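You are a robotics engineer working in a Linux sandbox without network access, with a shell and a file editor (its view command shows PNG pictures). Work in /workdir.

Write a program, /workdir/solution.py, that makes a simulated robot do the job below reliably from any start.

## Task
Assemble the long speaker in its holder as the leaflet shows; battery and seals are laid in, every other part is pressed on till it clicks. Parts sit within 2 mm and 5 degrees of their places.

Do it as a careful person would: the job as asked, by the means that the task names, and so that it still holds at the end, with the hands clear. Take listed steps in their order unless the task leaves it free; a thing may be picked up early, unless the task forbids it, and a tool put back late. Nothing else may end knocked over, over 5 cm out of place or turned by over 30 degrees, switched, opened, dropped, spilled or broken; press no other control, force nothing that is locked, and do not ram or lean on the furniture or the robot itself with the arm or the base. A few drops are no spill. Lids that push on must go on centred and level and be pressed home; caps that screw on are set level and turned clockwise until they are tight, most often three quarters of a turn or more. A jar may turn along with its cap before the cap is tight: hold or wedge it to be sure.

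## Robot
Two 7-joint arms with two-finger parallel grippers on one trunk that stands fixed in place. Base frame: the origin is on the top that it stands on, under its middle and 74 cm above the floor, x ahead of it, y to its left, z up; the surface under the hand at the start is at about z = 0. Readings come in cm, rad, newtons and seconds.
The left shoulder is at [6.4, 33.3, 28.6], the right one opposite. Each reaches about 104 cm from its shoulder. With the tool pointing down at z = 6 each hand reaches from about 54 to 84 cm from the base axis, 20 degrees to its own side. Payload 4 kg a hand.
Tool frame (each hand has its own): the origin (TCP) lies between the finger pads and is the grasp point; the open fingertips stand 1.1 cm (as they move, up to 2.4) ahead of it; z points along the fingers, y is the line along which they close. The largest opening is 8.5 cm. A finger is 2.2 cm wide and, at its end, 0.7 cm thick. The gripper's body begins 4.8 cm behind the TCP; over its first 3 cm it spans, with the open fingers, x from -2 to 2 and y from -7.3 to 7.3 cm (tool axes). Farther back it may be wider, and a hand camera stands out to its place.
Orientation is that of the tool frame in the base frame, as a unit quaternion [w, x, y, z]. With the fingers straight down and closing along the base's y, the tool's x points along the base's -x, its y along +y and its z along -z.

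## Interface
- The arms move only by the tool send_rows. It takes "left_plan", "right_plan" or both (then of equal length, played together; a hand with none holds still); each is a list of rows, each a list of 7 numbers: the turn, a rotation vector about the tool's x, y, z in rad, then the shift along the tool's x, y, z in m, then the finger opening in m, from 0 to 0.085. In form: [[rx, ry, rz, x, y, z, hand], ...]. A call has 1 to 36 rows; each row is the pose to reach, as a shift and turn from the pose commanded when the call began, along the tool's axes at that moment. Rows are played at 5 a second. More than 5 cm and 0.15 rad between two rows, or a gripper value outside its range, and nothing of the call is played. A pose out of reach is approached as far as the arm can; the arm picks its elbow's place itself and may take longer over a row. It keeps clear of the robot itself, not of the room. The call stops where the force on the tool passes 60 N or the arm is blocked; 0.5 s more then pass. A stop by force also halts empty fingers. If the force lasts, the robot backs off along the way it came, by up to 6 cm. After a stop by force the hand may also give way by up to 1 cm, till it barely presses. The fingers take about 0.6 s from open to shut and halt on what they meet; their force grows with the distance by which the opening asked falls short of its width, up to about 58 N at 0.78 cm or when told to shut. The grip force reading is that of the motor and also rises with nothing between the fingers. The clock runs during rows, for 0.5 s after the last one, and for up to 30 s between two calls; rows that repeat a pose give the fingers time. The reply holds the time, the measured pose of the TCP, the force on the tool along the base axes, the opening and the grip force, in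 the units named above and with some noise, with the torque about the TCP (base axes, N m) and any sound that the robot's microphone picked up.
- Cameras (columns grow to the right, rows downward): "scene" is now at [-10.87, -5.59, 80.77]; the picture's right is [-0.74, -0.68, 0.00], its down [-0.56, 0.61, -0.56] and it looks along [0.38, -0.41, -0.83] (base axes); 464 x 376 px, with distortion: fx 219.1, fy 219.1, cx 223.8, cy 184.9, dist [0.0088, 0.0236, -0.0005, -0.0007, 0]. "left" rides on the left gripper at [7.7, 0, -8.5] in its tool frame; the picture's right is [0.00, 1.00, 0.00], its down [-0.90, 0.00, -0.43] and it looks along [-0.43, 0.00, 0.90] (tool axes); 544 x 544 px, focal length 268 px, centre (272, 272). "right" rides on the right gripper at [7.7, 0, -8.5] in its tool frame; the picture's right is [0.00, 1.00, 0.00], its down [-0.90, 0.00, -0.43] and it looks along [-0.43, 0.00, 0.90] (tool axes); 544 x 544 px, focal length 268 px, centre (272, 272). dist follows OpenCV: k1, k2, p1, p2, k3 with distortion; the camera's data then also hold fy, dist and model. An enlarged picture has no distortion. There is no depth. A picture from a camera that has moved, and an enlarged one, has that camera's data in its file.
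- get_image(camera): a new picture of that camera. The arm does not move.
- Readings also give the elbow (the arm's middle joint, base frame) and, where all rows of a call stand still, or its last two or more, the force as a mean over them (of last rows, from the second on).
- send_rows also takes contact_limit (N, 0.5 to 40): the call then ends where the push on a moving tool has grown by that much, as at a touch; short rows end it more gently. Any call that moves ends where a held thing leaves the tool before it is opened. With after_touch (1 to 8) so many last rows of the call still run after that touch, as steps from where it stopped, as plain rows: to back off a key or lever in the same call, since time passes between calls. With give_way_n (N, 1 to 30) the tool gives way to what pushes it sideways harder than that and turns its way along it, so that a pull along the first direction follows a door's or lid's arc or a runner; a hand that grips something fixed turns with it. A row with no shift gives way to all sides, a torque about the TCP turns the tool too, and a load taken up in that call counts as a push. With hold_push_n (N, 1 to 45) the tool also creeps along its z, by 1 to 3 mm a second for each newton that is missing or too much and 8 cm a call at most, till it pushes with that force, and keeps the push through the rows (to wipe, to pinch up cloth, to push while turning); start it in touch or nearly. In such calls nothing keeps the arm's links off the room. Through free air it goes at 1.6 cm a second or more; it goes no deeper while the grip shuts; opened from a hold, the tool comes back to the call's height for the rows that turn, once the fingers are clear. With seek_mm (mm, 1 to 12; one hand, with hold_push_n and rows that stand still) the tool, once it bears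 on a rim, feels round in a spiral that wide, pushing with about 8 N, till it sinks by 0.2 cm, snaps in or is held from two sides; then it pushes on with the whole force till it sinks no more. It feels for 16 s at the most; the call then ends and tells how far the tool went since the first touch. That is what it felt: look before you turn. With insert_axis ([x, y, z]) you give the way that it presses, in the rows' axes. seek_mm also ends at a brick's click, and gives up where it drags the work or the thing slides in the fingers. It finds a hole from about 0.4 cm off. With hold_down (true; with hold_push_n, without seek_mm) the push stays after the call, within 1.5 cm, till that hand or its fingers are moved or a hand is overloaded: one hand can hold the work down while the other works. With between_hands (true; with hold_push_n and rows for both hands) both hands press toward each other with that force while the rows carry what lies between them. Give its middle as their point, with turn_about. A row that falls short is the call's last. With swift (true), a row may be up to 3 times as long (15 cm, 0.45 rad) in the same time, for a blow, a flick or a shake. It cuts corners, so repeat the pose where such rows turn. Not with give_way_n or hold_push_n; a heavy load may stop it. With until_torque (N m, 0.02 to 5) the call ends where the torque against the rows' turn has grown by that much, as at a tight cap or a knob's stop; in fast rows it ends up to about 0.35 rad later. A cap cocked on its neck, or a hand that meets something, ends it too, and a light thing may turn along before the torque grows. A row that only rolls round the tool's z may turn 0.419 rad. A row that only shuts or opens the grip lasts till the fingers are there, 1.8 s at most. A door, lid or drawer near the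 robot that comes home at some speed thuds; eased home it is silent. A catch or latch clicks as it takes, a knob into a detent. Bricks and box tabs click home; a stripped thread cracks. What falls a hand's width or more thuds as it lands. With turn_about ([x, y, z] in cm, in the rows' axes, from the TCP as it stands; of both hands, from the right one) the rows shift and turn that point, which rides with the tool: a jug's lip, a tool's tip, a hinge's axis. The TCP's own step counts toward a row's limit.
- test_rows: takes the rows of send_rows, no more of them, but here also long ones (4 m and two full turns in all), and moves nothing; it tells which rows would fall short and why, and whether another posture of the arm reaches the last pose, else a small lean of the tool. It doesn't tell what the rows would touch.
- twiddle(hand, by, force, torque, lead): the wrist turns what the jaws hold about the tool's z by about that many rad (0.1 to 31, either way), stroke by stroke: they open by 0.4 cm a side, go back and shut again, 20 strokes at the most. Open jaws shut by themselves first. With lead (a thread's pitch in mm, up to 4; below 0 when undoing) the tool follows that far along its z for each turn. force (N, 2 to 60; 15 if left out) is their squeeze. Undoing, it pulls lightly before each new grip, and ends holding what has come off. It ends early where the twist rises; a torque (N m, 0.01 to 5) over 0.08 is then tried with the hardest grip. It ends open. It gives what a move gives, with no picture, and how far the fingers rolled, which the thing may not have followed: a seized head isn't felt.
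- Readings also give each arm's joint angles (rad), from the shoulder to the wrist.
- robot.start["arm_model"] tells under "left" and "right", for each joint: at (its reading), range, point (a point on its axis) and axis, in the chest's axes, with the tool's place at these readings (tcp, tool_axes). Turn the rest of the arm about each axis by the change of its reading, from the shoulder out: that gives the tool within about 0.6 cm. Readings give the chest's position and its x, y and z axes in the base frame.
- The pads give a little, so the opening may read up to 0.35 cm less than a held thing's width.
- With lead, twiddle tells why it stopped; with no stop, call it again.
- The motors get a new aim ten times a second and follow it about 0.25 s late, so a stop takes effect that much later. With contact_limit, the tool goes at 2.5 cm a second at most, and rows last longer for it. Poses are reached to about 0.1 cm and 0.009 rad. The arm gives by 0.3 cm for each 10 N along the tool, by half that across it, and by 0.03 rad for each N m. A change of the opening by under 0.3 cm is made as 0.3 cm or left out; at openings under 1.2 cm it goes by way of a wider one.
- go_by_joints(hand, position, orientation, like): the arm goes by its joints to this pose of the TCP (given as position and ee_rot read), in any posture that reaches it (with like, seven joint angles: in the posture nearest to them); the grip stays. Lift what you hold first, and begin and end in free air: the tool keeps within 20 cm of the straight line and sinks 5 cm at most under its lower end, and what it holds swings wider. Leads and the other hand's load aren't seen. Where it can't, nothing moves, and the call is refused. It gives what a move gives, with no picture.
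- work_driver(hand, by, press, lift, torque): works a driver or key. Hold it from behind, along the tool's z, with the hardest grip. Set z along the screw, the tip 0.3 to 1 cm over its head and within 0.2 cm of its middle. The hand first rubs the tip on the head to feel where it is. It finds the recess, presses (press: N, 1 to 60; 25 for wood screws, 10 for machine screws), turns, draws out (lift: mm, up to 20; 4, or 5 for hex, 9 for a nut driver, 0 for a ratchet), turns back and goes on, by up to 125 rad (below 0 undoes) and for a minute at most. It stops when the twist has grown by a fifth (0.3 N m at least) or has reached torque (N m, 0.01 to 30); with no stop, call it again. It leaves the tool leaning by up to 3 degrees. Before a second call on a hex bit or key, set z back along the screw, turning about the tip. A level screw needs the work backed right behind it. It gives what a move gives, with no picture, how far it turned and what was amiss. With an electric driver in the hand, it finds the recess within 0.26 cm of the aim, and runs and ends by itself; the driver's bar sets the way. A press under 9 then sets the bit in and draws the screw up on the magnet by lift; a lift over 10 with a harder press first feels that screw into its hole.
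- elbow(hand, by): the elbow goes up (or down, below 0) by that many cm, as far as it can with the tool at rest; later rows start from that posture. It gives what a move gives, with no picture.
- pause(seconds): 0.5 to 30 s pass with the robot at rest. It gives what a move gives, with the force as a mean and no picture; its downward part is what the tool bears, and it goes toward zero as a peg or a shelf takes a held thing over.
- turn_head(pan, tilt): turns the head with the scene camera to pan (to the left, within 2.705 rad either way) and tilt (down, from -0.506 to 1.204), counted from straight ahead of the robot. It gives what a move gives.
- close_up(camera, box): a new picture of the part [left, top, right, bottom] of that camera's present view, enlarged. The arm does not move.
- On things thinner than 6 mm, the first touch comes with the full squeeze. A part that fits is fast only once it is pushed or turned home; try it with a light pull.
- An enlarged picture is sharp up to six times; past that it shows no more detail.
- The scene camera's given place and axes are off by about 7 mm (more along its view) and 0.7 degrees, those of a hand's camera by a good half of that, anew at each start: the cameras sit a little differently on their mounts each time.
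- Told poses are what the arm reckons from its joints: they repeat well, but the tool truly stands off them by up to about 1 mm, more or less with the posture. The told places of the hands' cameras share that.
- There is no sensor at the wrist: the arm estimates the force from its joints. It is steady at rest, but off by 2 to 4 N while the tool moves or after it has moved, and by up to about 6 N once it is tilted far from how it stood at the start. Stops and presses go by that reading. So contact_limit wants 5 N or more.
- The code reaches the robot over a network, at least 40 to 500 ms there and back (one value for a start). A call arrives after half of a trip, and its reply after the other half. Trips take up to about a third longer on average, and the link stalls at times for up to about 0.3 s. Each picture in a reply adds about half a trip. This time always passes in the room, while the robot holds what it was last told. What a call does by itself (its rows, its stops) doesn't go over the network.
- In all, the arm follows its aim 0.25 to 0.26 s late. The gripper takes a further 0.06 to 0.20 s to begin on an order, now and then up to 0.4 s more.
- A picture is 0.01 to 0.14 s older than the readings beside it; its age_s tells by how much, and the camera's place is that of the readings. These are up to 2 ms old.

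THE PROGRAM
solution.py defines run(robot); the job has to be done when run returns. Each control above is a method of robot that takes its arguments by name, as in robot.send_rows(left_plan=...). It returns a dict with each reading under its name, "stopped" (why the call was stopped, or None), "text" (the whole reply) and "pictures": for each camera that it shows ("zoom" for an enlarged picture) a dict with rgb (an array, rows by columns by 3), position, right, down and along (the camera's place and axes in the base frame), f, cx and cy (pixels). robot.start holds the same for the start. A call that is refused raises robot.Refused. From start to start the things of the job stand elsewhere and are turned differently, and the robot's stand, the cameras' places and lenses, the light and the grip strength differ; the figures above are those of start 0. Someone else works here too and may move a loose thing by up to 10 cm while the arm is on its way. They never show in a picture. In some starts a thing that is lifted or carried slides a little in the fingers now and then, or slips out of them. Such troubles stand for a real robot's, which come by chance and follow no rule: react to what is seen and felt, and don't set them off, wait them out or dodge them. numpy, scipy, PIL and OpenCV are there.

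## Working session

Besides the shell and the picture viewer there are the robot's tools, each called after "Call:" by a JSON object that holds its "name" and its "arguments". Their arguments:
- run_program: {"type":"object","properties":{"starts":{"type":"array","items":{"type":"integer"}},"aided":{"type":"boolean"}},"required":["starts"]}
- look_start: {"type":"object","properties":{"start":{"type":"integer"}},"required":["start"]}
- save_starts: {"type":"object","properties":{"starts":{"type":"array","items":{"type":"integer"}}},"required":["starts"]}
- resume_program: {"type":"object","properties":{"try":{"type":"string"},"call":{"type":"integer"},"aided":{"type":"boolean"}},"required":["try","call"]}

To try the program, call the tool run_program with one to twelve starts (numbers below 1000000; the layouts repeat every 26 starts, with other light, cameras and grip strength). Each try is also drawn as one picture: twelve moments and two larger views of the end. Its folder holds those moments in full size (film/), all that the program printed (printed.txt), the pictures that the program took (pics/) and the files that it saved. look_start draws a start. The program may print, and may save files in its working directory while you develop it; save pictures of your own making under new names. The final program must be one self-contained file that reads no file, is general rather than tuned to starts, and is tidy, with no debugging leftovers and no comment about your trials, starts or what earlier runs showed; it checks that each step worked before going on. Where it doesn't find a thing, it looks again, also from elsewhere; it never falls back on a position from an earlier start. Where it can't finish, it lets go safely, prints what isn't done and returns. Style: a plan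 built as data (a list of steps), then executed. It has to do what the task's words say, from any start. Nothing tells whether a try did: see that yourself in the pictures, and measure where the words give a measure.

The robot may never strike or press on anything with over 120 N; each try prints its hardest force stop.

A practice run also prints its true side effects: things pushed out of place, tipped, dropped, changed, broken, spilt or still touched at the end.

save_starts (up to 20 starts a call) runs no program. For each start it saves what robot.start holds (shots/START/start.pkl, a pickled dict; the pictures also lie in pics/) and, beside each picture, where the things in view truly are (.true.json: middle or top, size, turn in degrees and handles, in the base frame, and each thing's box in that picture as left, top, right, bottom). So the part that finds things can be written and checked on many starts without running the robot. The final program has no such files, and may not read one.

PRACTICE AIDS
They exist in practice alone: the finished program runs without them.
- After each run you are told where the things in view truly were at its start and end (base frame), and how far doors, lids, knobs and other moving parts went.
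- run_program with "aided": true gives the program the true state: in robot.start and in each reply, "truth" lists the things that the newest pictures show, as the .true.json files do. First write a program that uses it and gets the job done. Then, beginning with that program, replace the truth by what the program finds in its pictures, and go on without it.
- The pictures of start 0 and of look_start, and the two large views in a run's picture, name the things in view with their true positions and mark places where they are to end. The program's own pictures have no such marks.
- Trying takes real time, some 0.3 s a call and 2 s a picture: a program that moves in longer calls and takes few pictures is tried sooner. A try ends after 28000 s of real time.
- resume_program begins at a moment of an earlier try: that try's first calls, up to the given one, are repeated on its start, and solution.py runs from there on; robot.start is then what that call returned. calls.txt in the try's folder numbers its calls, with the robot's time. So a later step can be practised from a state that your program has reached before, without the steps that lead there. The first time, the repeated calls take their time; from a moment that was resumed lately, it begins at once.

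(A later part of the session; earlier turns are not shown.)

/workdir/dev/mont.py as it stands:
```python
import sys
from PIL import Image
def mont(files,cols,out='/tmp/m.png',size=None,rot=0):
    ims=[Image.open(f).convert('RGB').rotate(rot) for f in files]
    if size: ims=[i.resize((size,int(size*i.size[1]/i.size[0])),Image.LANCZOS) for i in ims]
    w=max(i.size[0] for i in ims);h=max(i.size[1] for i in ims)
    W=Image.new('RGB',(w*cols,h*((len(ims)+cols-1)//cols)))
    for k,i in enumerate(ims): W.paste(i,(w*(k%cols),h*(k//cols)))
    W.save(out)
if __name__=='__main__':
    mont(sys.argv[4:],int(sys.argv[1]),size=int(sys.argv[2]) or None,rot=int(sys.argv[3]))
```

Call:
{"name": "run_program", "arguments": {"starts": [1040,1045,1047,1056], "aided": true}}

```text
start 1040: the program ran to its end; ended at 1487 s after 561 calls; force stops 0; side effects: none; picture: runs/061_start1040/film.png
truly, at the start (base frame, cm): battery pack middle [18.1, -35.7, 0.8], turned 154.0 degrees; orange seal middle [54.3, -66.3, 0.2], turned 139.0 degrees; orange seal middle [11.0, -50.4, 0.2], turned -78.0 degrees; white battery clip middle [12.6, -14.9, 0.7], turned 142.0 degrees; circuit board middle [46.4, -16.5, 2.2], turned -94.0 degrees; red wireless module middle [31.6, -17.5, 0.5], turned -157.0 degrees; black baffle middle [40.6, -36.5, 0.9], turned 77.0 degrees; bar driver middle [33.9, -59.8, 1.3], turned -93.0 degrees; bar driver middle [19.0, -45.7, 1.3], turned 37.0 degrees; silver bass disc middle [22.9, -72.0, 0.8], turned 161.0 degrees; ribbed volume knob middle [15.5, -78.4, 0.8], turned -88.0 degrees; orange power button middle [20.8, -59.7, 0.6], turned 5.0 degrees; long grille middle [42.8, -56.8, 0.8], turned -88.0 degrees; header card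 middle [36.5, -8.8, 7.4], turned -180.0 degrees; short divider middle [43.6, 0.8, 2.1], turned -180.0 degrees; small red speaker middle [44.5, 10.0, 3.4], turned -86.0 degrees
truly, at the end (base frame, cm): battery pack middle [4.2, -62.8, 1.2], turned 166.0 degrees; orange seal middle [54.3, -66.3, 0.2], turned 139.0 degrees; orange seal middle [11.0, -50.4, 0.2], turned -78.0 degrees; white battery clip middle [5.6, -63.2, 1.8], turned 167.0 degrees; circuit board middle [14.0, -65.9, 3.7], turned -15.0 degrees; red wireless module middle [31.6, -17.5, 0.5], turned -157.0 degrees; black baffle middle [40.6, -36.5, 0.9], turned 77.0 degrees; bar driver middle [33.9, -59.8, 1.3], turned -93.0 degrees; bar driver middle [19.0, -45.7, 1.3], turned 37.0 degrees; silver bass disc middle [22.9, -72.0, 0.8], turned 161.0 degrees; ribbed volume knob middle [15.5, -78.4, 0.8], turned -88.0 degrees; orange power button middle [20.8, -59.7, 0.6], turned 5.0 degrees; long grille middle [42.8, -56.8, 0.8], turned -88.0 degrees; header card middle [36.5, -8.8, 7.4], turned -180.0 degrees; long divider middle [36.5, -5.6, 2.1], turned -180.0 degrees; price card middle [30.0, -2.4, 2.4], turned -180.0 degrees
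TIP board
board: it is not between the fingers
shell: it lies askew
solution.py:1387: RuntimeWarning: invalid value encountered in divide
  spectra = np.array([pattern_spectrum(points * far / (far - points[:, 2:]) / cell, directions, (PATCH, PATCH))
shell: the right hand did not arrive: stopped in row 3 (right hand): the arm was blocked (upper arm on something outside); the commanded pose is now the measured one
shell: the right hand did not arrive: stopped in row 8 (right hand): the arm was blocked (upper arm on something outside); the commanded pose is now the measured one
shell: it is not to be found
shell: it is not to be found
shell: it is not to be found
shell: it is not to be found
shell: it is not to be found
lost
real 1661 calls 561

start 1045: the program ran to its end; ended at 1640 s after 664 calls; force stops 0; side effects: none; picture: runs/061_start1045/film.png
truly, at the start (base frame, cm): battery pack middle [10.0, 8.0, 0.8], turned 83.0 degrees; orange seal middle [5.9, -7.9, 0.2], turned -67.0 degrees; orange seal middle [17.2, -29.8, 0.2], turned 93.0 degrees; circuit board middle [27.5, 3.0, 2.2], turned -108.0 degrees; red wireless module middle [29.8, -6.0, 0.5], turned 178.0 degrees; black baffle middle [36.1, 0.2, 0.9], turned 94.0 degrees; bar driver middle [32.0, -16.7, 1.3], turned 76.0 degrees; bar driver middle [-2.4, -44.0, 1.3], turned 145.0 degrees; silver bass disc middle [8.8, -20.7, 0.8], turned -97.0 degrees; orange power button middle [40.1, -43.2, 0.6], turned -149.0 degrees; long grille middle [26.5, -38.1, 0.8], turned 71.0 degrees; leaflet middle [52.2, -13.5, 13.3], turned -89.0 degrees; header card middle [26.5, 21.2, 7.4], turned -180.0 degrees; long grey shell middle [19.0, -10.0, 2.8], turned -90.0 degrees
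truly, at the end (base frame, cm): 
TIP module
board: it has slid in the fingers
board: it has slid in the fingers
module: it is not between the fingers
shell: it is not at its seat
solution.py:1387: RuntimeWarning: invalid value encountered in divide
  spectra = np.array([pattern_spectrum(points * far / (far - points[:, 2:]) / cell, directions, (PATCH, PATCH))
shell: it is not to be found
shell: it has slid in the fingers
shell: there is no way for the right hand
shell: it is not to be found
shell: it is not to be found
shell: it is not to be found
shell: it is not to be found
shell: it is not between the fingers
lost
real 1944 calls 664

start 1047: the program ran to its end; ended at 1631 s after 629 calls; force stops 0; side effects: none; picture: runs/061_start1047/film.png
truly, at the start (base frame, cm): battery pack middle [18.9, -29.6, 0.8], turned 26.0 degrees; orange seal middle [15.6, -66.0, 0.2], turned 139.0 degrees; orange seal middle [37.9, -85.0, 0.2], turned 49.0 degrees; white battery clip middle [46.7, -43.7, 0.7], turned 9.0 degrees; circuit board middle [29.7, -26.8, 2.2], turned -176.0 degrees; red wireless module middle [13.2, -44.6, 0.5], turned -77.0 degrees; black baffle middle [40.9, -43.9, 0.9], turned -89.0 degrees; bar driver middle [28.2, -82.9, 1.3], turned -89.0 degrees; bar driver middle [17.1, -54.1, 1.3], turned 80.0 degrees; silver bass disc middle [8.4, -68.3, 0.8], turned 153.0 degrees; orange power button middle [30.3, -75.3, 0.6], turned 71.0 degrees; long grille middle [39.7, -72.1, 0.8], turned 91.0 degrees; leaflet middle [62.9, 7.0, 13.3], turned -90.0 degrees; small red speaker middle [44.5, 0.0, 3.4], turned -86.0 degrees; short divider middle [43.6, -9.2, 2.1], turned -180.0 degrees; header card middle [36.5, -18.8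, 7.4], turned -180.0 degrees
truly, at the end (base frame, cm): battery pack middle [48.4, -62.4, 1.9], turned -119.0 degrees; orange seal middle [15.6, -66.0, 0.2], turned 139.0 degrees; white battery clip middle [47.8, -63.7, 2.5], turned 63.0 degrees; circuit board middle [43.9, -71.0, 4.6], turned -120.0 degrees; red wireless module middle [47.8, -66.5, 2.4], turned 82.0 degrees; black baffle middle [40.9, -43.9, 0.9], turned -89.0 degrees; bar driver middle [17.1, -54.1, 1.3], turned 80.0 degrees; silver bass disc middle [8.4, -68.3, 0.8], turned 153.0 degrees; ribbed volume knob middle [37.7, -60.7, 0.8], turned -15.0 degrees; long grille middle [39.5, -72.1, 0.8], turned 91.0 degrees; long grey shell middle [46.0, -66.8, 3.0], turned -120.0 degrees; leaflet middle [62.7, -53.3, 13.3], turned -90.0 degrees; header card middle [36.5, -18.8, 7.4], turned -180.0 degrees; long divider middle [36.5, -15.6, 2.1], turned -180.0 degrees
TIP module
battery clip: it is not between the fingers
module: it is no longer where it was
module: it is not between the fingers
shell: it is not between the fingers
solution.py:1387: RuntimeWarning: invalid value encountered in divide
  spectra = np.array([pattern_spectrum(points * far / (far - points[:, 2:]) / cell, directions, (PATCH, PATCH))
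shell: it is not to be found
shell: it is not to be found
shell: it is not to be found
shell: it is not between the fingers
shell: it is not to be found
shell: it is not to be found
lost
real 1895 calls 629

start 1056: the program ran to its end; ended at 2291 s after 711 calls; force stops 0; side effects: none; picture: runs/061_start1056/film.png
truly, at the start (base frame, cm): battery pack middle [4.3, 21.7, 0.8], turned -176.0 degrees; orange seal middle [23.1, -17.0, 0.2], turned 167.0 degrees; orange seal middle [18.6, -31.1, 0.2], turned 177.0 degrees; white battery clip middle [18.9, 26.0, 0.7], turned -34.0 degrees; circuit board middle [7.9, 9.9, 2.2], turned -152.0 degrees; red wireless module middle [10.5, 21.9, 0.5], turned -153.0 degrees; black baffle middle [28.0, 23.6, 0.9], turned -80.0 degrees; bar driver middle [-4.6, -10.5, 1.3], turned 38.0 degrees; bar driver middle [4.1, -14.9, 1.3], turned 136.0 degrees; silver bass disc middle [12.9, -10.5, 0.8], turned -4.0 degrees; ribbed volume knob middle [37.1, -22.2, 0.8], turned 103.0 degrees; orange power button middle [31.9, 8.0, 0.6], turned 32.0 degrees; long grille middle [31.4, -3.9, 0.8], turned -118.0 degrees; leaflet middle [52.8, 67.0, 13.3], turned -90.0 degrees; small red speaker middle [34.5, 60.0, 3.4], turned -86.0 degrees; leaflet middle [51.9, 14.5, 13.3], turned -90.0 degrees
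truly, at the end (base frame, cm): battery pack middle [18.9, 15.1, 2.0], turned 90.0 degrees; orange seal middle [23.1, -17.0, 0.2], turned 167.0 degrees; orange seal middle [18.6, -31.1, 0.2], turned 177.0 degrees; white battery clip middle [19.0, 13.6, 2.6], turned 90.0 degrees; circuit board middle [7.9, 9.9, 2.2], turned -152.0 degrees; red wireless module middle [18.8, 34.1, 0.5], turned -135.0 degrees; black baffle middle [28.0, 23.6, 0.9], turned -80.0 degrees; bar driver middle [-4.6, -10.5, 1.3], turned 38.0 degrees; bar driver middle [4.1, -14.9, 1.3], turned 136.0 degrees; silver bass disc middle [12.9, -10.5, 0.8], turned -4.0 degrees; ribbed volume knob middle [35.9, -26.6, 0.8], turned 162.0 degrees; orange power button middle [31.9, 8.0, 0.6], turned 32.0 degrees; long grille middle [31.4, -3.9, 0.8], turned -118.0 degrees; long grey shell middle [19.0, 10.0, 2.8], turned -90.0 degrees; header card middle [26.5, 41.2, 7.4], turned -180.0 degrees; long divider middle [26.5, 44.4, 2.1], turned -180.0 degrees
TIP battery clip
battery clip: it is not between the fingers
battery: it is no longer where it was
battery: it is no longer where it was
battery: it is no longer where it was
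battery: it is no longer where it was
battery: it is no longer where it was
battery: it is not between the fingers
battery: it is no longer where it was
enough
real 2650 calls 711
```

```bash
cd /workdir; cat dev/lg.sh; for s in 1040 1045; do echo == $s; awk '/PERFORM shell/{f=1} f' runs/061_start$s/log.txt | cut -c1-190 | head -62; done
```

```text
#!/bin/bash
# lg.sh run [from] [to]: the log without plain moves
grep -v "^\[[0-9]*\]    [lr] \(swing_to\|follow swing\|follow glide\|follow wipe\|lift_elbow\).*j3 [-0-9.]*  $" /workdir/runs/$1*/log.txt | awk -v a=${2:-0} -v b=${3:-99999} -F'[][]' '$2>=a && $2<=b' | sed 's/stopped in row [0-9]* ([a-z]* hand): //; s/  */ /g' | cut -c1-${W:-160}
== 1040
[131] PERFORM shell real 287
[132]    r follow swing [ 28.97 -45.18  11.87] F [-2. -1. -2.] w 8.52 g 0.0 t 291.7 j3 0.03  
[133]    r swing_to swing_to [ 36.52 -40.1   17.6 ] F [-2.  1. -1.] w 8.52 g 0.1 t 302.4 j3 -0.00  
[134]    r follow swing [ 36.58 -40.01  17.6 ] F [-2. -0. -0.] w 8.52 g 0.1 t 303.6 j3 -0.00  
[135] FIND 044_align_bare match 0.67 [-0.002  0.12  -0.028  0.    -0.    -0.001] at [ 29.01 -40.1   -0.03] -90
[135] INSTALL shell
[135] choose took 1.3
[135] INSPECT shell [ 29.  -40.1   2.8] tilt 0 right lean 45 w 5.6 low 1.90 gcost 0.0 cost 35.8 close [1. 0. 0.]
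[136]    r follow swing [ 36.59 -40.03  17.53] F [-2. -0. -2.] w 8.12 g 0.1 t 306.8 j3 -0.00  
[137]    r swing_to swing_to [ 29.83 -40.51  14.63] F [-4.  1. -0.] w 8.12 g 0.1 t 318.1 j3 0.00  
[138]    r swing_to swing_to [ 28.97 -40.77  12.4 ] F [-4. -1.  1.] w 8.12 g 0.0 t 325.2 j3 0.03  
[139]    r follow swing [ 28.99 -40.81   9.36] F [-4.  1.  0.] w 8.12 g 0.0 t 326.3 j3 0.10  
[140] FIND 045_align_bare match 0.54 [ 0.036 -0.07  -0.05  -0.    -0.    -0.001] at [ 28.94 -40.14  -0.05] -90
[141]    r follow take [ 28.91 -40.81   6.41] F [-1.  3. -1.] w 7.12 g 0.0 t 329.1 j3 0.19  
[142]    r follow take [ 28.93 -40.81   4.16] F [-2.  2. -1.] w 7.12 g 0.1 t 331.3 j3 0.31  
[143]    r set_opening take [ 28.93 -40.82   4.05] F [-1.  2. -1.] w 5.6 g 33.2 t 332.8 j3 0.30  
[144] FIT  sight_held match 0.28 [-0.03  -0.029  0.027 -0.013  0.    -0.013]
[144] FIND 046_sight_held_shell match 0.66 [-0.047 -0.011  0.683  0.003 -0.003  0.001] at [ 28.93 -40.09   0.68] -90
[145]    r follow fetch [ 28.94 -40.78   5.48] F [-4.  2. -2.] w 5.6 g 33.3 t 334.8 j3 0.31  
[145] TIP_OUT 
[146]    r follow swing [ 28.94 -40.83   8.5 ] F [-4.  2. -2.] w 5.6 g 32.9 t 336.3 j3 0.33  
[147]    r swing_to swing_to [ 39.21 -64.07  14.48] F [-3.  2. -2.] w 5.6 g 33.5 t 339.2 j3 0.00  
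[148]    r swing_to swing_to [ 33.09 -80.07  14.3 ] F [-5.  1. -1.] w 5.6 g 33.1 t 341.7 j3 0.03  
[149]    r follow swing [ 33.05 -80.1   14.28] F [-6.  0.  3.] w 5.6 g 33.3 t 343.6 j3 0.03  
[150]    r follow tip_out [ 33.08 -80.05  14.25] F [-3. -1.  1.] w 5.6 g 33.0 t 348.7 j3 -0.09  
[151]    r follow tip_out [ 33.08 -80.15  14.3 ] F [-6. -2.  1.] w 5.6 g 34.1 t 353.9 j3 0.02  
[152]    r follow tip_out [ 32.99 -80.15  14.37] F [-5. -3. -0.] w 5.6 g 33.3 t 359.2 j3 0.08  
[153]    r follow tip_out [ 33.06 -80.11  14.3 ] F [-4. -2.  2.] w 5.6 g 33.5 t 363.9 j3 0.35  
[154] SPILT at [ 33.1 -80.1  14.3] [('battery pack', [38.4, -78.7, 17.0], 46), ('white battery clip', [37.1, -79.0, 16.4], 46), ('circuit board', [29.8, -81.0, 11.3], 51), ('red wireless mod
[155]    r swing_to swing_to [ 36.83 -54.1   12.38] F [-2.  1. -2.] w 5.6 g 33.8 t 366.8 j3 0.03  
[156]    r swing_to swing_to [ 28.88 -44.45   8.36] F [-3.  0. -4.] w 5.6 g 33.5 t 368.7 j3 0.04  
[157]    r follow swing [ 28.96 -44.32   6.91] F [-2.  0. -1.] w 5.6 g 33.1 t 369.8 j3 0.10  
[158] FIT  sight_held match 0.64 [-0.045 -0.011  0.013 -0.005  0.027  0.002]
[158] FIND 047_sight_held_shell match 0.64 [-0.03  -0.013  0.032 -0.005  0.026  0.002] at [ 28.94 -43.55   3.61] -90
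[159] FIND 048_sight_shell_bare match 0.89 [ 0.    -0.028 -0.    -0.    -0.     0.003] at [ 28.91 -40.14  -0.  ] -90
[159] LOWER [ 28.93 -40.82   4.2 ]
[160]    r follow lower [ 28.93 -40.85   6.95] F [-2. -2. -1.] w 5.6 g 33.2 t 373.0 j3 0.20  
[161]    r follow lower [ 28.94 -40.86   6.4 ] F [-3.  1. -1.] w 5.6 g 33.1 t 374.0 j3 0.23  
[162]    r follow lower [ 28.94 -40.8    5.07] F [-4.  1.  1.] w 5.6 g 33.7 t 377.1 j3 0.28  stopped in row 12 (right hand): TOUCH
[163]    r set_opening let_go [ 28.93 -40.81   5.07] F [-4.  0.  2.] w 6.6 g 0.1 t 378.5 j3 0.28  
[164]    r follow let_go [ 28.88 -40.85   9.11] F [-2. -0.  0.] w 6.6 g 0.1 t 381.0 j3 0.30  
[165]    r follow swing [ 28.81 -40.83  12.15] F [-2.  1.  2.] w 4.6 g 0.1 t 382.6 j3 0.31  
[166]    r swing_to swing_to [ 26.8  -39.97  13.1 ] F [-1. -0. -0.] w 4.6 g 0.0 t 385.1 j3 0.02  
[167]    r swing_to swing_to [ 28.87 -40.15  12.98] F [-1.  0. -3.] w 4.6 g 0.0 t 386.9 j3 0.03  
[168]    r follow swing [ 28.91 -40.17  11.52] F [-2. -0. -3.] w 4.6 g 0.2 t 388.0 j3 0.03  
[169]    r follow press_home [ 28.85 -40.13   8.13] F [-2.  0. -1.] w 4.6 g 0.0 t 390.3 j3 0.03  
[170]    r follow press_home [ 28.92 -40.15   7.97] F [-4. -1. -1.] w 4.6 g 0.0 t 392.1 j3 0.03  stopped in row 5 (right hand): TOUCH
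[171]    r press press [ 28.9  -40.13   7.92] F [-4.  2.  9.] w 4.64 g 1.4 t 393.3 j3 0.01  
[172]    r press press [ 28.89 -40.13   7.97] F [-4. -1. -1.] w 4.6 g 0.1 t 394.4 j3 0.02  
[173]    r follow press_home [ 28.88 -40.09   8.91] F [-3. -1. -3.] w 4.6 g 0.2 t 395.8 j3 0.02  
[174]    r follow press_home [ 28.85 -40.12  12.4 ] F [-3. -0. -1.] w 4.6 g 0.1 t 397.4 j3 0.03  
[175]    r set_opening sight_seat [ 28.85 -40.12  12.38] F [-2.  0. -1.] w 8.52 g 0.1 t 398.9 j3 0.03  
[176] FIND 049_sight_shell_bare match 0.84 [-0.028  0.072 -0.103  0.    -0.002 -0.002] at [ 28.98 -40.11  -0.1 ] -90
[177] FIND 050_sight_seat_shell match 0.49 [ 0.285  0.095  0.04   0.001 -0.09   0.001] at [ 29.08 -40.39   0.74] -90
[177] SEAT aside 0.33 above 0.73
[178]    r follow glide [ 28.96 -40.13  11.31] F [-2. -0. -2.] w 4.6 g 0.0 t 402.6 j3 0.04  
[179]    r follow press_home [ 28.95 -40.07   8.06] F [-3.  0. -2.] w 4.6 g 0.1 t 404.8 j3 0.03  
[180]    r follow press_home [ 29.   -40.11   7.95] F [-1.  1. -1.] w 4.6 g 0.2 t 406.2 j3 0.03  stopped in row 3 (right hand): TOUCH
[181]    r press press [ 28.98 -40.09   7.89] F [-0.  1.  9.] w 4.68 g 1.6 t 407.3 j3 0.03  
[182]    r press press [ 28.96 -40.04   7.94] F [ 0. -0.  1.] w 4.6 g 0.0 t 408.6 j3 0.03  
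[183]    r follow press_home [ 28.91 -40.07   8.92] F [-2.  0. -2.] w 4.6 g 0.0 t 410.0 j3 0.04  
[184]    r follow press_home [ 28.86 -40.03  12.46] F [-3. -2. -1.] w 4.6 g 0.1 t 411.5 j3 0.05  
== 1045
[233] PERFORM shell real 586
[234]    r follow glide [ 11.17 -10.03  17.56] F [-1.  1. -2.] w 8.53 g 0.0 t 552.2 j3 0.14  
[235] FIND 076_align_bare match 0.63 [-0.001 -0.049 -0.032 -0.    -0.    -0.001] at [ 18.81 -10.03  -0.03] -90
[235] INSTALL shell
[235] choose took 1.8
[235] INSPECT shell [ 18.8 -10.    3.5] tilt 0 right lean 45 w 5.6 low 1.90 gcost 0.0 cost 41.0 close [-1. -0.  0.]
[236]    r follow swing [ 11.14 -10.06  17.56] F [-1.  1. -2.] w 8.13 g 0.0 t 555.6 j3 0.15  
[237]    r swing_to swing_to [18.74 -9.36 12.4 ] F [-1. -0. -2.] w 8.13 g 0.1 t 561.2 j3 -0.02  
[238]    r follow swing [18.85 -9.39  9.37] F [-1.  0. -1.] w 8.13 g 0.1 t 562.4 j3 -0.12  
[239] FIND 077_align_bare match 0.63 [-0.132  0.138 -0.04  -0.     0.    -0.001] at [18.95 -9.9  -0.04] -90
[240]    r follow take [18.89 -9.19  7.83] F [ 0.  2. -2.] w 7.13 g 0.0 t 564.7 j3 -0.19  
[241]    r follow take [18.96 -9.2   4.08] F [-1.  0. -2.] w 7.13 g 0.1 t 567.7 j3 -0.31  
[242]    r set_opening take [18.96 -9.2   4.09] F [-1. -0. -2.] w 5.59 g 29.9 t 569.6 j3 -0.31  
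[243] FIT  sight_held match 0.28 [ 0.031 -0.047  0.028  0.004  0.002 -0.005]
[243] FIND 078_sight_held_shell match 0.59 [ 0.129  0.022  0.664 -0.001  0.     0.   ] at [ 18.97 -10.03   0.66] -90
[244]    r follow fetch [18.98 -9.18  5.58] F [ 1.  1. -4.] w 5.59 g 29.2 t 572.3 j3 -0.32  
[244] TIP_OUT 
[245]    r follow swing [18.95 -9.16  8.58] F [-1.  0. -3.] w 5.59 g 29.5 t 574.6 j3 -0.33  
[246]    r swing_to swing_to [ 22.57 -36.14  18.95] F [ 1.  1. -3.] w 5.59 g 29.8 t 577.6 j3 -0.07  
[247]    r swing_to swing_to [ 16.51 -46.55  23.84] F [-1. -0. -5.] w 5.59 g 29.7 t 580.2 j3 -0.20  
[248]    r swing_to swing_to [ 10.68 -50.08  14.25] F [-0. -2. -1.] w 5.59 g 29.1 t 581.9 j3 -0.31  
[249]    r follow swing [ 10.77 -50.06  14.27] F [-1. -1. -0.] w 5.59 g 28.9 t 583.1 j3 -0.33  
[250]    r follow tip_out [ 10.74 -50.04  14.28] F [ 1. -0. -3.] w 5.59 g 29.6 t 588.3 j3 0.41 thud 
[251]    r follow tip_out [ 10.69 -50.07  14.27] F [-0. -1. -4.] w 5.59 g 29.3 t 593.5 j3 0.17  
[252]    r follow tip_out [ 10.75 -50.08  14.39] F [-2.  0. -5.] w 5.59 g 29.4 t 598.7 j3 -0.06  
[253]    r follow tip_out [ 10.74 -50.07  14.33] F [-2.  0. -3.] w 5.59 g 29.6 t 603.5 j3 -0.79  
[254] SPILT at [ 10.7 -50.1  14.3] []
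[255]    r swing_to swing_to [ 19.1  -47.84  20.19] F [-2. -0. -4.] w 5.59 g 29.8 t 607.2 j3 -0.06  
[256]    r swing_to swing_to [ 28.32 -28.75  13.45] F [-2. -1. -4.] w 5.59 g 29.4 t 609.8 j3 -0.05  
[257]    r swing_to swing_to [18.87 -5.56  8.43] F [-2.  0. -2.] w 5.59 g 29.8 t 612.4 j3 -0.03  
[258]    r follow swing [18.9  -5.55  7.01] F [ 0.  0. -4.] w 5.59 g 29.4 t 613.6 j3 -0.11  
[259] FIT  sight_held match 0.56 [-0.002  0.027  0.015  0.001 -0.001 -0.001]
[259] FIND 079_sight_held_shell match 0.56 [-0.016  0.031  0.05   0.003  0.003 -0.001] at [18.94 -6.38  3.63] -90
[260] FIND 080_sight_shell_bare match 0.86 [ 0.022  0.015 -0.113 -0.     0.001 -0.001] at [18.96 -9.92 -0.11] -90
[260] LOWER [18.98 -9.07  4.15]
[261]    r follow lower [18.98 -9.04  7.05] F [-3.  3. -1.] w 5.59 g 29.3 t 617.5 j3 -0.24  
[262]    r follow lower [18.99 -9.06  6.32] F [-1. -1. -1.] w 5.59 g 29.6 t 618.6 j3 -0.27  
[263]    r follow lower [18.97 -9.1   5.16] F [-1.  2. -4.] w 5.59 g 30.1 t 621.8 j3 -0.27  stopped in row 12 (right hand): TOUCH
[264]    r set_opening let_go [18.98 -9.1   5.15] F [-3.  2. -2.] w 6.59 g 0.1 t 623.1 j3 -0.27  
[265]    r follow let_go [18.99 -9.07  9.04] F [-3.  1. -2.] w 6.59 g 0.1 t 625.5 j3 -0.29  
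[266]    r follow swing [18.96 -9.09 11.99] F [ 1. -1. -1.] w 4.59 g 0.0 t 627.0 j3 -0.30  
[267]    r swing_to swing_to [ 17.5  -10.39  14.61] F [-0. -1. -3.] w 4.59 g 0.1 t 629.2 j3 -0.00  
[268]    r swing_to swing_to [ 15.87 -12.72  12.55] F [ 0.  3. -0.] w 4.59 g 0.1 t 635.6 j3 0.05  
[269]    r swing_to swing_to [18.96 -9.9  12.93] F [ 4. -1. -2.] w 4.59 g 0.0 t 639.6 j3 0.03  
[270]    r follow swing [18.96 -9.97 11.31] F [ 0. -1. -1.] w 4.59 g 0.1 t 640.8 j3 0.03  
[271]    r follow press_home [19.   -9.95  8.04] F [ 1. -0. -2.] w 4.59 g 0.1 t 643.1 j3 0.04  
[272]    r follow press_home [19.01 -9.91  7.99] F [ 1.  0. -1.] w 4.64 g 0.0 t 644.7 j3 0.03  stopped in row 4 (right hand): TOUCH
[273]    r press press [19.   -9.9   7.94] F [ 1. -1.  8.] w 4.64 g 1.7 t 645.9 j3 0.04  
[274]    r press press [19.   -9.89  7.99] F [ 1. -1. -1.] w 4.64 g 0.0 t 647.1 j3 0.03  
[275]    r follow press_home [19.   -9.91  8.96] F [ 0. -1. -1.] w 4.59 g 0.2 t 648.5 j3 0.04  
[276]    r follow press_home [18.99 -9.9  12.42] F [ 1. -0.  0.] w 4.59 g 0.1 t 650.1 j3 0.05  
[277]    r set_opening sight_seat [18.99 -9.9  12.41] F [ 0.  0. -0.] w 8.53 g 0.0 t 651.7 j3 0.05  
[278] FIND 081_sight_shell_bare match 0.82 [ 0.223 -0.033 -0.061 -0.    -0.003  0.   ] at [ 18.93 -10.15  -0.06] -90
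[279] FIND 082_sight_seat_shell match 0.44 [-0.009  0.043  0.33  -0.004 -0.    -0.014] at [ 18.97 -10.13   1.07] -91
[279] SEAT aside inf above inf
[279] TROUBLE it is not at its seat
[279] RECOVER 
[280]    r set_opening free_hand [18.93 -9.91 12.43] F [ 0.  0. -0.] w 8.53 g 0.0 t 654.8 j3 0.05  
[281]    r follow free_hand [18.92 -9.92 14.97] F [-0. -1. -2.] w 8.53 g 0.1 t 656.8 j3 0.05  
[282]    r follow glide [ 18.95 -10.07  11.47] F [-1.  1. -0.] w 4.59 g 0.0 t 659.2 j3 0.05  
[283]    r set_opening sight_seat [ 18.92 -10.18  11.47] F [0. 0. 0.] w 8.53 g 0.1 t 660.8 j3 0.05  
[284] FIND 083_sight_shell_bare match 0.81 [-0.02   0.013 -0.095 -0.    -0.003 -0.   ] at [ 18.94 -10.13  -0.09] -90
```

```bash
cd /workdir && python dev/mont.py 3 520 0 runs/061_start1040/046_sight_held_shell.jpg runs/061_start1040/048_sight_shell_bare.jpg runs/061_start1040/050_sight_seat_shell.jpg runs/061_start1045/080_sight_shell_bare.jpg runs/061_start1045/082_sight_seat_shell.jpg runs/061_start1040/tipped1.jpg; for s in 1047 1056; do echo == $s; awk '/PERFORM shell/{f=1} f' runs/061_start$s/log.txt | grep -v "swing\|glide" | cut -c1-250 | head -42; done; grep SPILT runs/061*/log.txt
```

```text
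== 1047
[337] PERFORM shell real 869
[339] FIND 098_align_bare match 0.60 [ 0.047  0.006 -0.042 -0.     0.     0.001] at [ 28.92 -49.9   -0.04] -90
[339] INSTALL shell
[339] choose took 6.0
[339] INSPECT shell [ 28.9 -49.9   3.5] tilt 0 right lean 45 w 5.6 low 1.90 gcost 0.0 cost 36.8 close [1. 0. 0.]
[343] FIND 099_align_bare match 0.64 [ 0.085  0.176 -0.035 -0.    -0.     0.001] at [ 29.1  -49.99  -0.04] -90
[344]    r follow take [ 29.13 -50.71   7.76] F [ 0. -0.  3.] w 7.12 g 0.1 t 821.8 j3 0.13  
[345]    r follow take [ 29.05 -50.67   4.07] F [1. 2. 1.] w 7.12 g 0.0 t 824.6 j3 0.20  
[346]    r set_opening take [ 29.06 -50.69   4.1 ] F [1. 2. 1.] w 5.6 g 32.0 t 826.5 j3 0.20  
[347] FIT  sight_held match 0.32 [-0.058  0.001  0.051 -0.012  0.002 -0.008]
[347] FIND 100_sight_held_shell match 0.67 [-0.062 -0.031  0.789  0.005 -0.006 -0.001] at [ 29.07 -49.92   0.79] -90
[348]    r follow fetch [ 29.07 -50.66   5.6 ] F [ 2.  1. -1.] w 5.6 g 32.1 t 828.7 j3 0.20  
[348] TIP_OUT 
[351] TROUBLE it is not between the fingers
[351] RECOVER 
[352]    r set_opening free_hand [ 45.18 -67.1   11.34] F [0. 4. 3.] w 5.49 g 0.0 t 835.1 j3 0.01  
[353]    r follow free_hand [ 45.14 -67.11  15.03] F [-1.  2.  1.] w 5.49 g 0.1 t 837.4 j3 0.01  
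[358] FIND 101_align_bare match 0.70 [-0.103 -0.183 -0.04  -0.     0.    -0.   ] at [ 28.91 -49.88  -0.04] -90
[358] CHANGES 102_changes 54240
[359] RECOG 103_recognise_shell match 0.00 at [ 29.03 -50.75   4.18] 0
[359] IDENT 104_identify_shell match -0.00 at [ 25.59 -48.22   6.99] up [-0.28  0.57 -0.77] tilt 141 16s
[359]       truth [([46.0, -66.8, 3.0], -120.0, 8)]
[359] RECOG 105_recognise_shell match 0.00 at [ 29.04 -50.65   7.47] 0
[359] IDENT 106_identify_shell match 0.08 at [ 22.93 -55.36   8.44] up [-0.59  0.81  0.03] tilt 88 16s
[359]       truth [([46.0, -66.8, 3.0], -120.0, 8)]
[365] ROUND 107_round right [ 29. -62.  38.]
[365] FIND 108_align_bare match 0.76 [ 0.018 -0.134  0.001 -0.     0.    -0.001] at [ 28.78 -49.9    0.  ] -90
[370] ROUND 109_round right [ 37. -54.  38.]
[370] FIND 110_align_bare match 0.72 [ 0.124 -0.021  0.008 -0.     0.    -0.   ] at [ 28.76 -50.03   0.01] -90
[376] ROUND 111_round right [  9. -70.  38.]
[376] FIND 112_align_bare match 0.67 [-0.192  0.56   0.017  0.     0.    -0.   ] at [ 29.32 -49.83   0.02] -90
[376]   seen module 0.41@51.1,-66.5,-0.0
[377]   seen module 0.35@51.1,-66.3,0.0
[377] RECOG 113_recognise_module match 0.35 at [ 51.1 -66.3  -0. ] 21
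[384] ROUND 114_round right [ 33. -33.  38.]
[384] FIND 115_align_bare match 0.72 [ 0.358 -0.207  0.012 -0.    -0.    -0.001] at [ 29.11 -50.19   0.01] -90
[384]   seen module 0.51@48.8,-70.2,0.0 0.46@48.8,-70.6,0.0
[385]   seen module 0.36@47.7,-69.5,-0.0
[385] RECOG 116_recognise_module match 0.35 at [ 47.68 -69.47  -0.  ] 126
[391] ROUND 117_round right [ 40. -75.  20.]
[391] FIND 118_align_bare match 0.65 [-0.162 -0.104 -0.005 -0.     0.     0.   ] at [ 29.01 -50.03  -0.01] -90
[391] LOCATE 119_take_stock_knob match 0.50 [-0.03   0.123  0.004 -0.    -0.     0.   ] at [ 37.81 -60.78   0.  ] 0
== 1056
[132] PERFORM shell real 318
[135] FIND 049_align_bare match 0.58 [-0.013 -0.062 -0.034  0.    -0.    -0.   ] at [19.16  9.93 -0.03] -90
[135] INSTALL shell
[135] choose took 1.7
[135] INSPECT shell [19.2  9.9  2.8] tilt 0 left lean 45 w 5.6 low 1.90 gcost 0.0 cost 45.1 close [1. 0. 0.]
[141] FIND 050_calibrate_fingers match 0.79 [ 0.495 -0.072 -0.205 -0.002  0.003  0.002] at [ 0.49 -0.07 -0.2 ] 0
[141] FIND 051_calibrate_fingers match 0.79 [ 0.001  0.     0.004 -0.     0.001 -0.   ] at [ 0.5  -0.07 -0.2 ] 0
[148] FIND 052_align_bare match 0.61 [-0.028 -0.107 -0.034  0.    -0.    -0.   ] at [19.05  9.96 -0.03] -90
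[149]    l follow take [19.13  9.29  6.41] F [ 2. -1. -1.] w 7.13 g 0.0 t 350.5 j3 0.24  
[150]    l follow take [19.05  9.25  4.11] F [ 2. -0.  1.] w 7.13 g 0.1 t 352.8 j3 0.30  
[151]    l set_opening take [19.05  9.22  4.13] F [ 2. -1. -0.] w 5.6 g 32.8 t 354.5 j3 0.30  
[152] FIT  sight_held match 0.25 [ 0.012 -0.054 -0.014 -0.015  0.003 -0.018]
[152] FIND 053_sight_held_shell match 0.66 [ 0.009 -0.005  0.725  0.001 -0.004 -0.   ] at [19.05  9.95  0.73] -90
[153]    l follow fetch [19.07  9.32  5.58] F [ 2. -1. -4.] w 5.6 g 32.5 t 357.0 j3 0.31  
[153] TIP_OUT 
[159]    l follow tip_out [ 38.75 -13.92  14.43] F [ 2. -0. -0.] w 5.6 g 32.1 t 374.4 j3 0.04 thud 
[160]    l follow tip_out [ 38.71 -13.96  14.32] F [ 2. -1.  0.] w 5.6 g 32.4 t 380.4 j3 0.03  
[161]    l follow tip_out [ 38.71 -13.92  14.27] F [ 2. -1. -1.] w 5.6 g 32.4 t 385.7 j3 0.04  
[162]    l follow tip_out [ 38.76 -13.85  14.25] F [ 0. -1.  0.] w 5.6 g 32.6 t 390.6 j3 0.01  
[163] SPILT at [ 38.8 -13.9  14.3] [('battery pack', [39.6, -22.2, 1.1], 90), ('white battery clip', [27.6, 10.8, 0.7], 0), ('circuit board', [7.9, 9.9, 2.2], 0), ('red wireless module', [18.8, 34.1, 0.5], 0), ('long grey shell', [40.1, -13.9, 13.9],
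[167] FIT  sight_held match 0.65 [ 0.006  0.012  0.028 -0.     0.002  0.001]
[167] FIND 054_sight_held_shell match 0.66 [0.016 0.013 0.048 0.    0.001 0.001] at [19.07  6.43  3.64] -90
[168] FIND 055_sight_shell_bare match 0.89 [ 0.    -0.012 -0.    -0.    -0.     0.001] at [19.04  9.96 -0.  ] -90
[168] LOWER [19.06  9.23  4.18]
[169]    l follow lower [19.04  9.19  6.98] F [ 3. -0. -1.] w 5.6 g 31.8 t 402.6 j3 0.24  
[170]    l follow lower [19.08  9.21  6.37] F [ 3. -1. -2.] w 5.6 g 32.3 t 403.8 j3 0.28  
[171]    l follow lower [19.07  9.24  4.14] F [ 0.  0. -0.] w 5.6 g 32.4 t 408.3 j3 0.33  stopped in row 17 (left hand): TOUCH
[172]    l set_opening let_go [19.07  9.24  4.13] F [0. 0. 0.] w 6.61 g 0.0 t 410.0 j3 0.33  
[173]    l follow let_go [19.05  9.22  8.15] F [ 1.  0. -2.] w 6.61 g 0.0 t 412.5 j3 0.35  
[178]    l follow press_home [19.03  9.99  8.22] F [-0.  0. -0.] w 4.61 g 0.0 t 429.6 j3 -0.03  
[179]    l follow press_home [19.05  9.89  7.03] F [1. 0. 0.] w 4.61 g 0.1 t 432.8 j3 -0.02  stopped in row 11 (left hand): TOUCH
[180]    l press press [19.06  9.9   7.  ] F [ 0.  0. 10.] w 4.64 g 1.9 t 434.1 j3 -0.03  
[181]    l press press [19.06  9.92  7.04] F [2. 1. 0.] w 4.61 g 0.0 t 435.4 j3 -0.03  
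[182]    l follow press_home [19.07  9.94  8.  ] F [ 1. -1. -2.] w 4.61 g 0.0 t 436.7 j3 -0.03  
[183]    l follow press_home [19.04  9.92 11.49] F [ 2.  1. -0.] w 4.61 g 0.0 t 438.4 j3 -0.05  
[184]    l set_opening sight_seat [19.04  9.93 11.47] F [ 2.  1. -1.] w 8.51 g 0.0 t 440.1 j3 -0.05  
[185] FIND 056_sight_shell_bare match 0.83 [-0.184  0.007 -0.087 -0.     0.005 -0.001] at [19.05 10.14 -0.09] -90
[186] FIND 057_sight_seat_shell match 0.70 [ 0.025 -0.022  0.056  0.001  0.001  0.001] at [19.03 10.11  0.77] -90
[186] SEAT aside 0.04 above 0.07
[186] PERFORM battery real 435
[193] ROUND 058_round left [40. -9. 20.]
[193] FIND 059_align_shell match 0.68 [ 0.101 -0.124  0.012 -0.    -0.    -0.   ] at [18.93 10.04  0.01] -90
runs/061_start1040/log.txt:[154] SPILT at [ 33.1 -80.1  14.3] [('battery pack', [38.4, -78.7, 17.0], 46), ('white battery clip', [37.1, -79.0, 16.4], 46), ('circuit board', [29.8, -81.0, 11.3], 51), ('red wireless module', [31.6, -17.5, 0.5], 0), ('long grey shell', [34.5, -79.7, 13.9], 46)]
runs/061_start1045/log.txt:[254] SPILT at [ 10.7 -50.1  14.3] []
runs/061_start1056/log.txt:[163] SPILT at [ 38.8 -13.9  14.3] [('battery pack', [39.6, -22.2, 1.1], 90), ('white battery clip', [27.6, 10.8, 0.7], 0), ('circuit board', [7.9, 9.9, 2.2], 0), ('red wireless module', [18.8, 34.1, 0.5], 0), ('long grey shell', [40.1, -13.9, 13.9], 45)]
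runs/061_start1056/log.txt:[483] SPILT at [34.7 26.1 14.3] [('battery pack', [39.9, -22.2, 1.1], 90), ('white battery clip', [27.6, 10.8, 0.7], 0), ('circuit board', [7.9, 9.9, 2.2], 0), ('red wireless module', [18.8, 34.1, 0.5], 0), ('long grey shell', [34.6, 27.5, 13.9], 45)]
```

View /tmp/m.png

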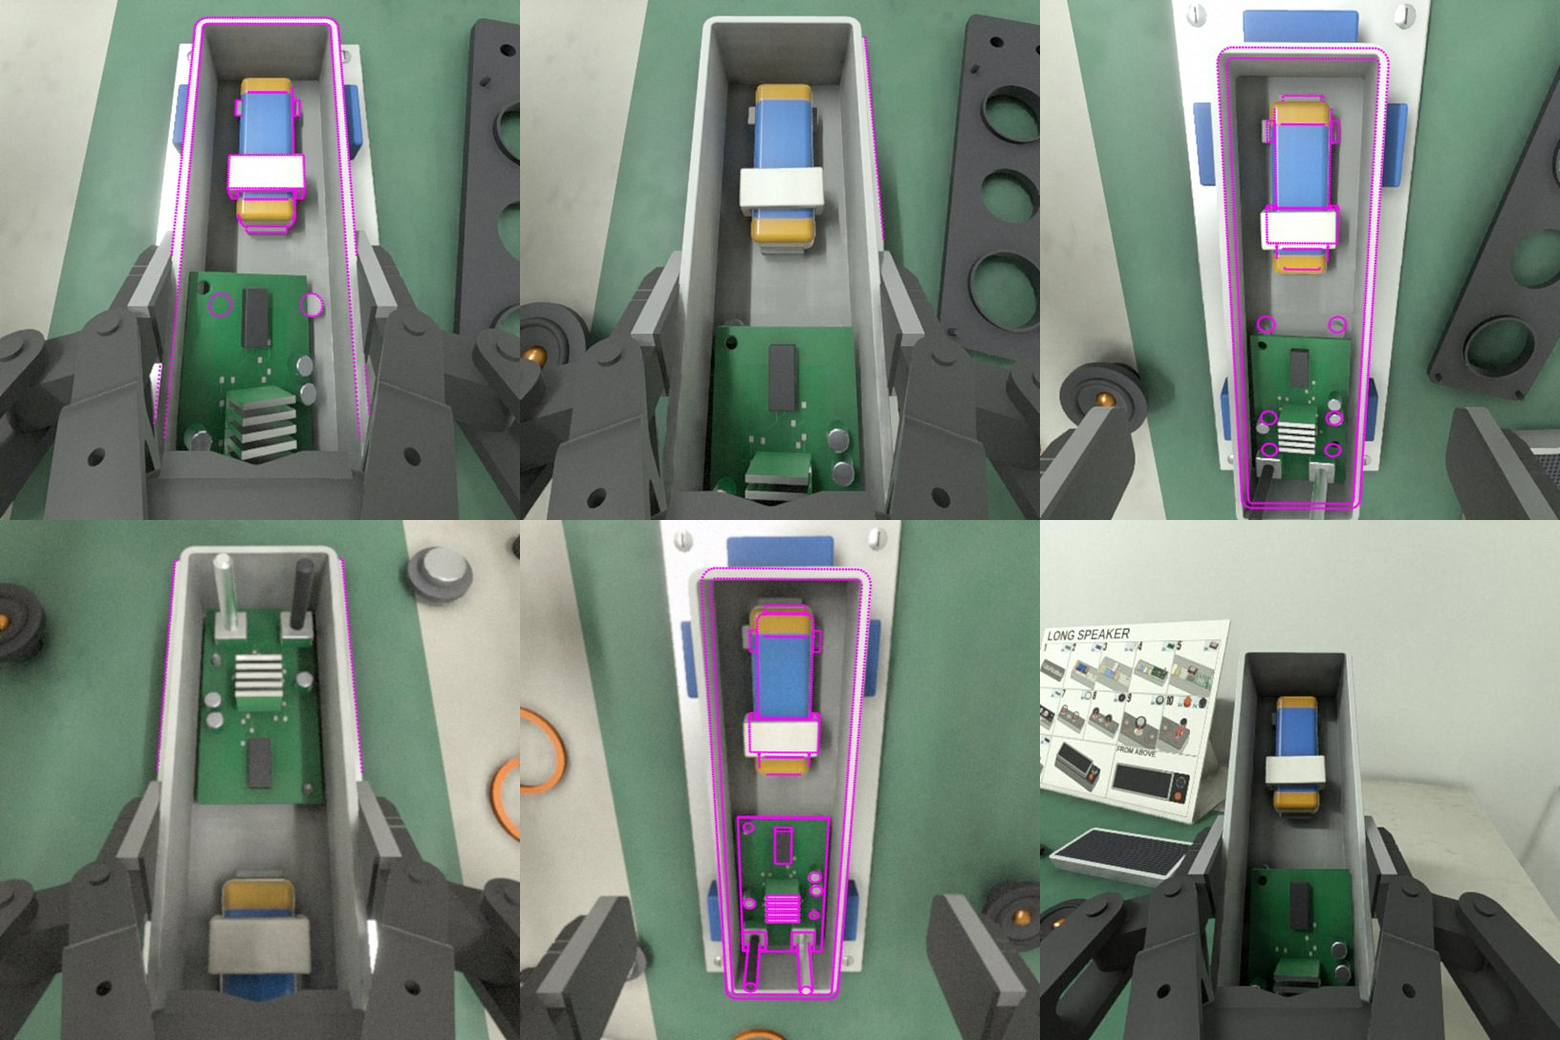

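```bash
cd /workdir; ls; wc -l src/*.py src_v5/*.py; cat dev/build.sh; diff -r src src_v5 | wc -l
```

```text
__pycache__
dev
pics
runs
shots
solution.py
src
src_old
src_v1
src_v2
src_v3
src_v4
src_v5
start0
   269 src/a_geom.py
   230 src/b_models.py
   191 src/c_vision.py
   226 src/d_arms.py
   298 src/e_room.py
   118 src/f_survey.py
   143 src/f_tumbled.py
   218 src/g_scene.py
   706 src/h_job.py
   269 src_v5/a_geom.py
   230 src_v5/b_models.py
   191 src_v5/c_vision.py
   226 src_v5/d_arms.py
   298 src_v5/e_room.py
   118 src_v5/f_survey.py
   143 src_v5/f_tumbled.py
   175 src_v5/g_scene.py
   685 src_v5/h_job.py
  4734 total
#!/bin/bash
# build.sh [extra dev files]: concatenates src + extras into solution.py
cd /workdir; cat src/*.py "$@" > solution.py; python -m py_compile solution.py && wc -l solution.py
144
```

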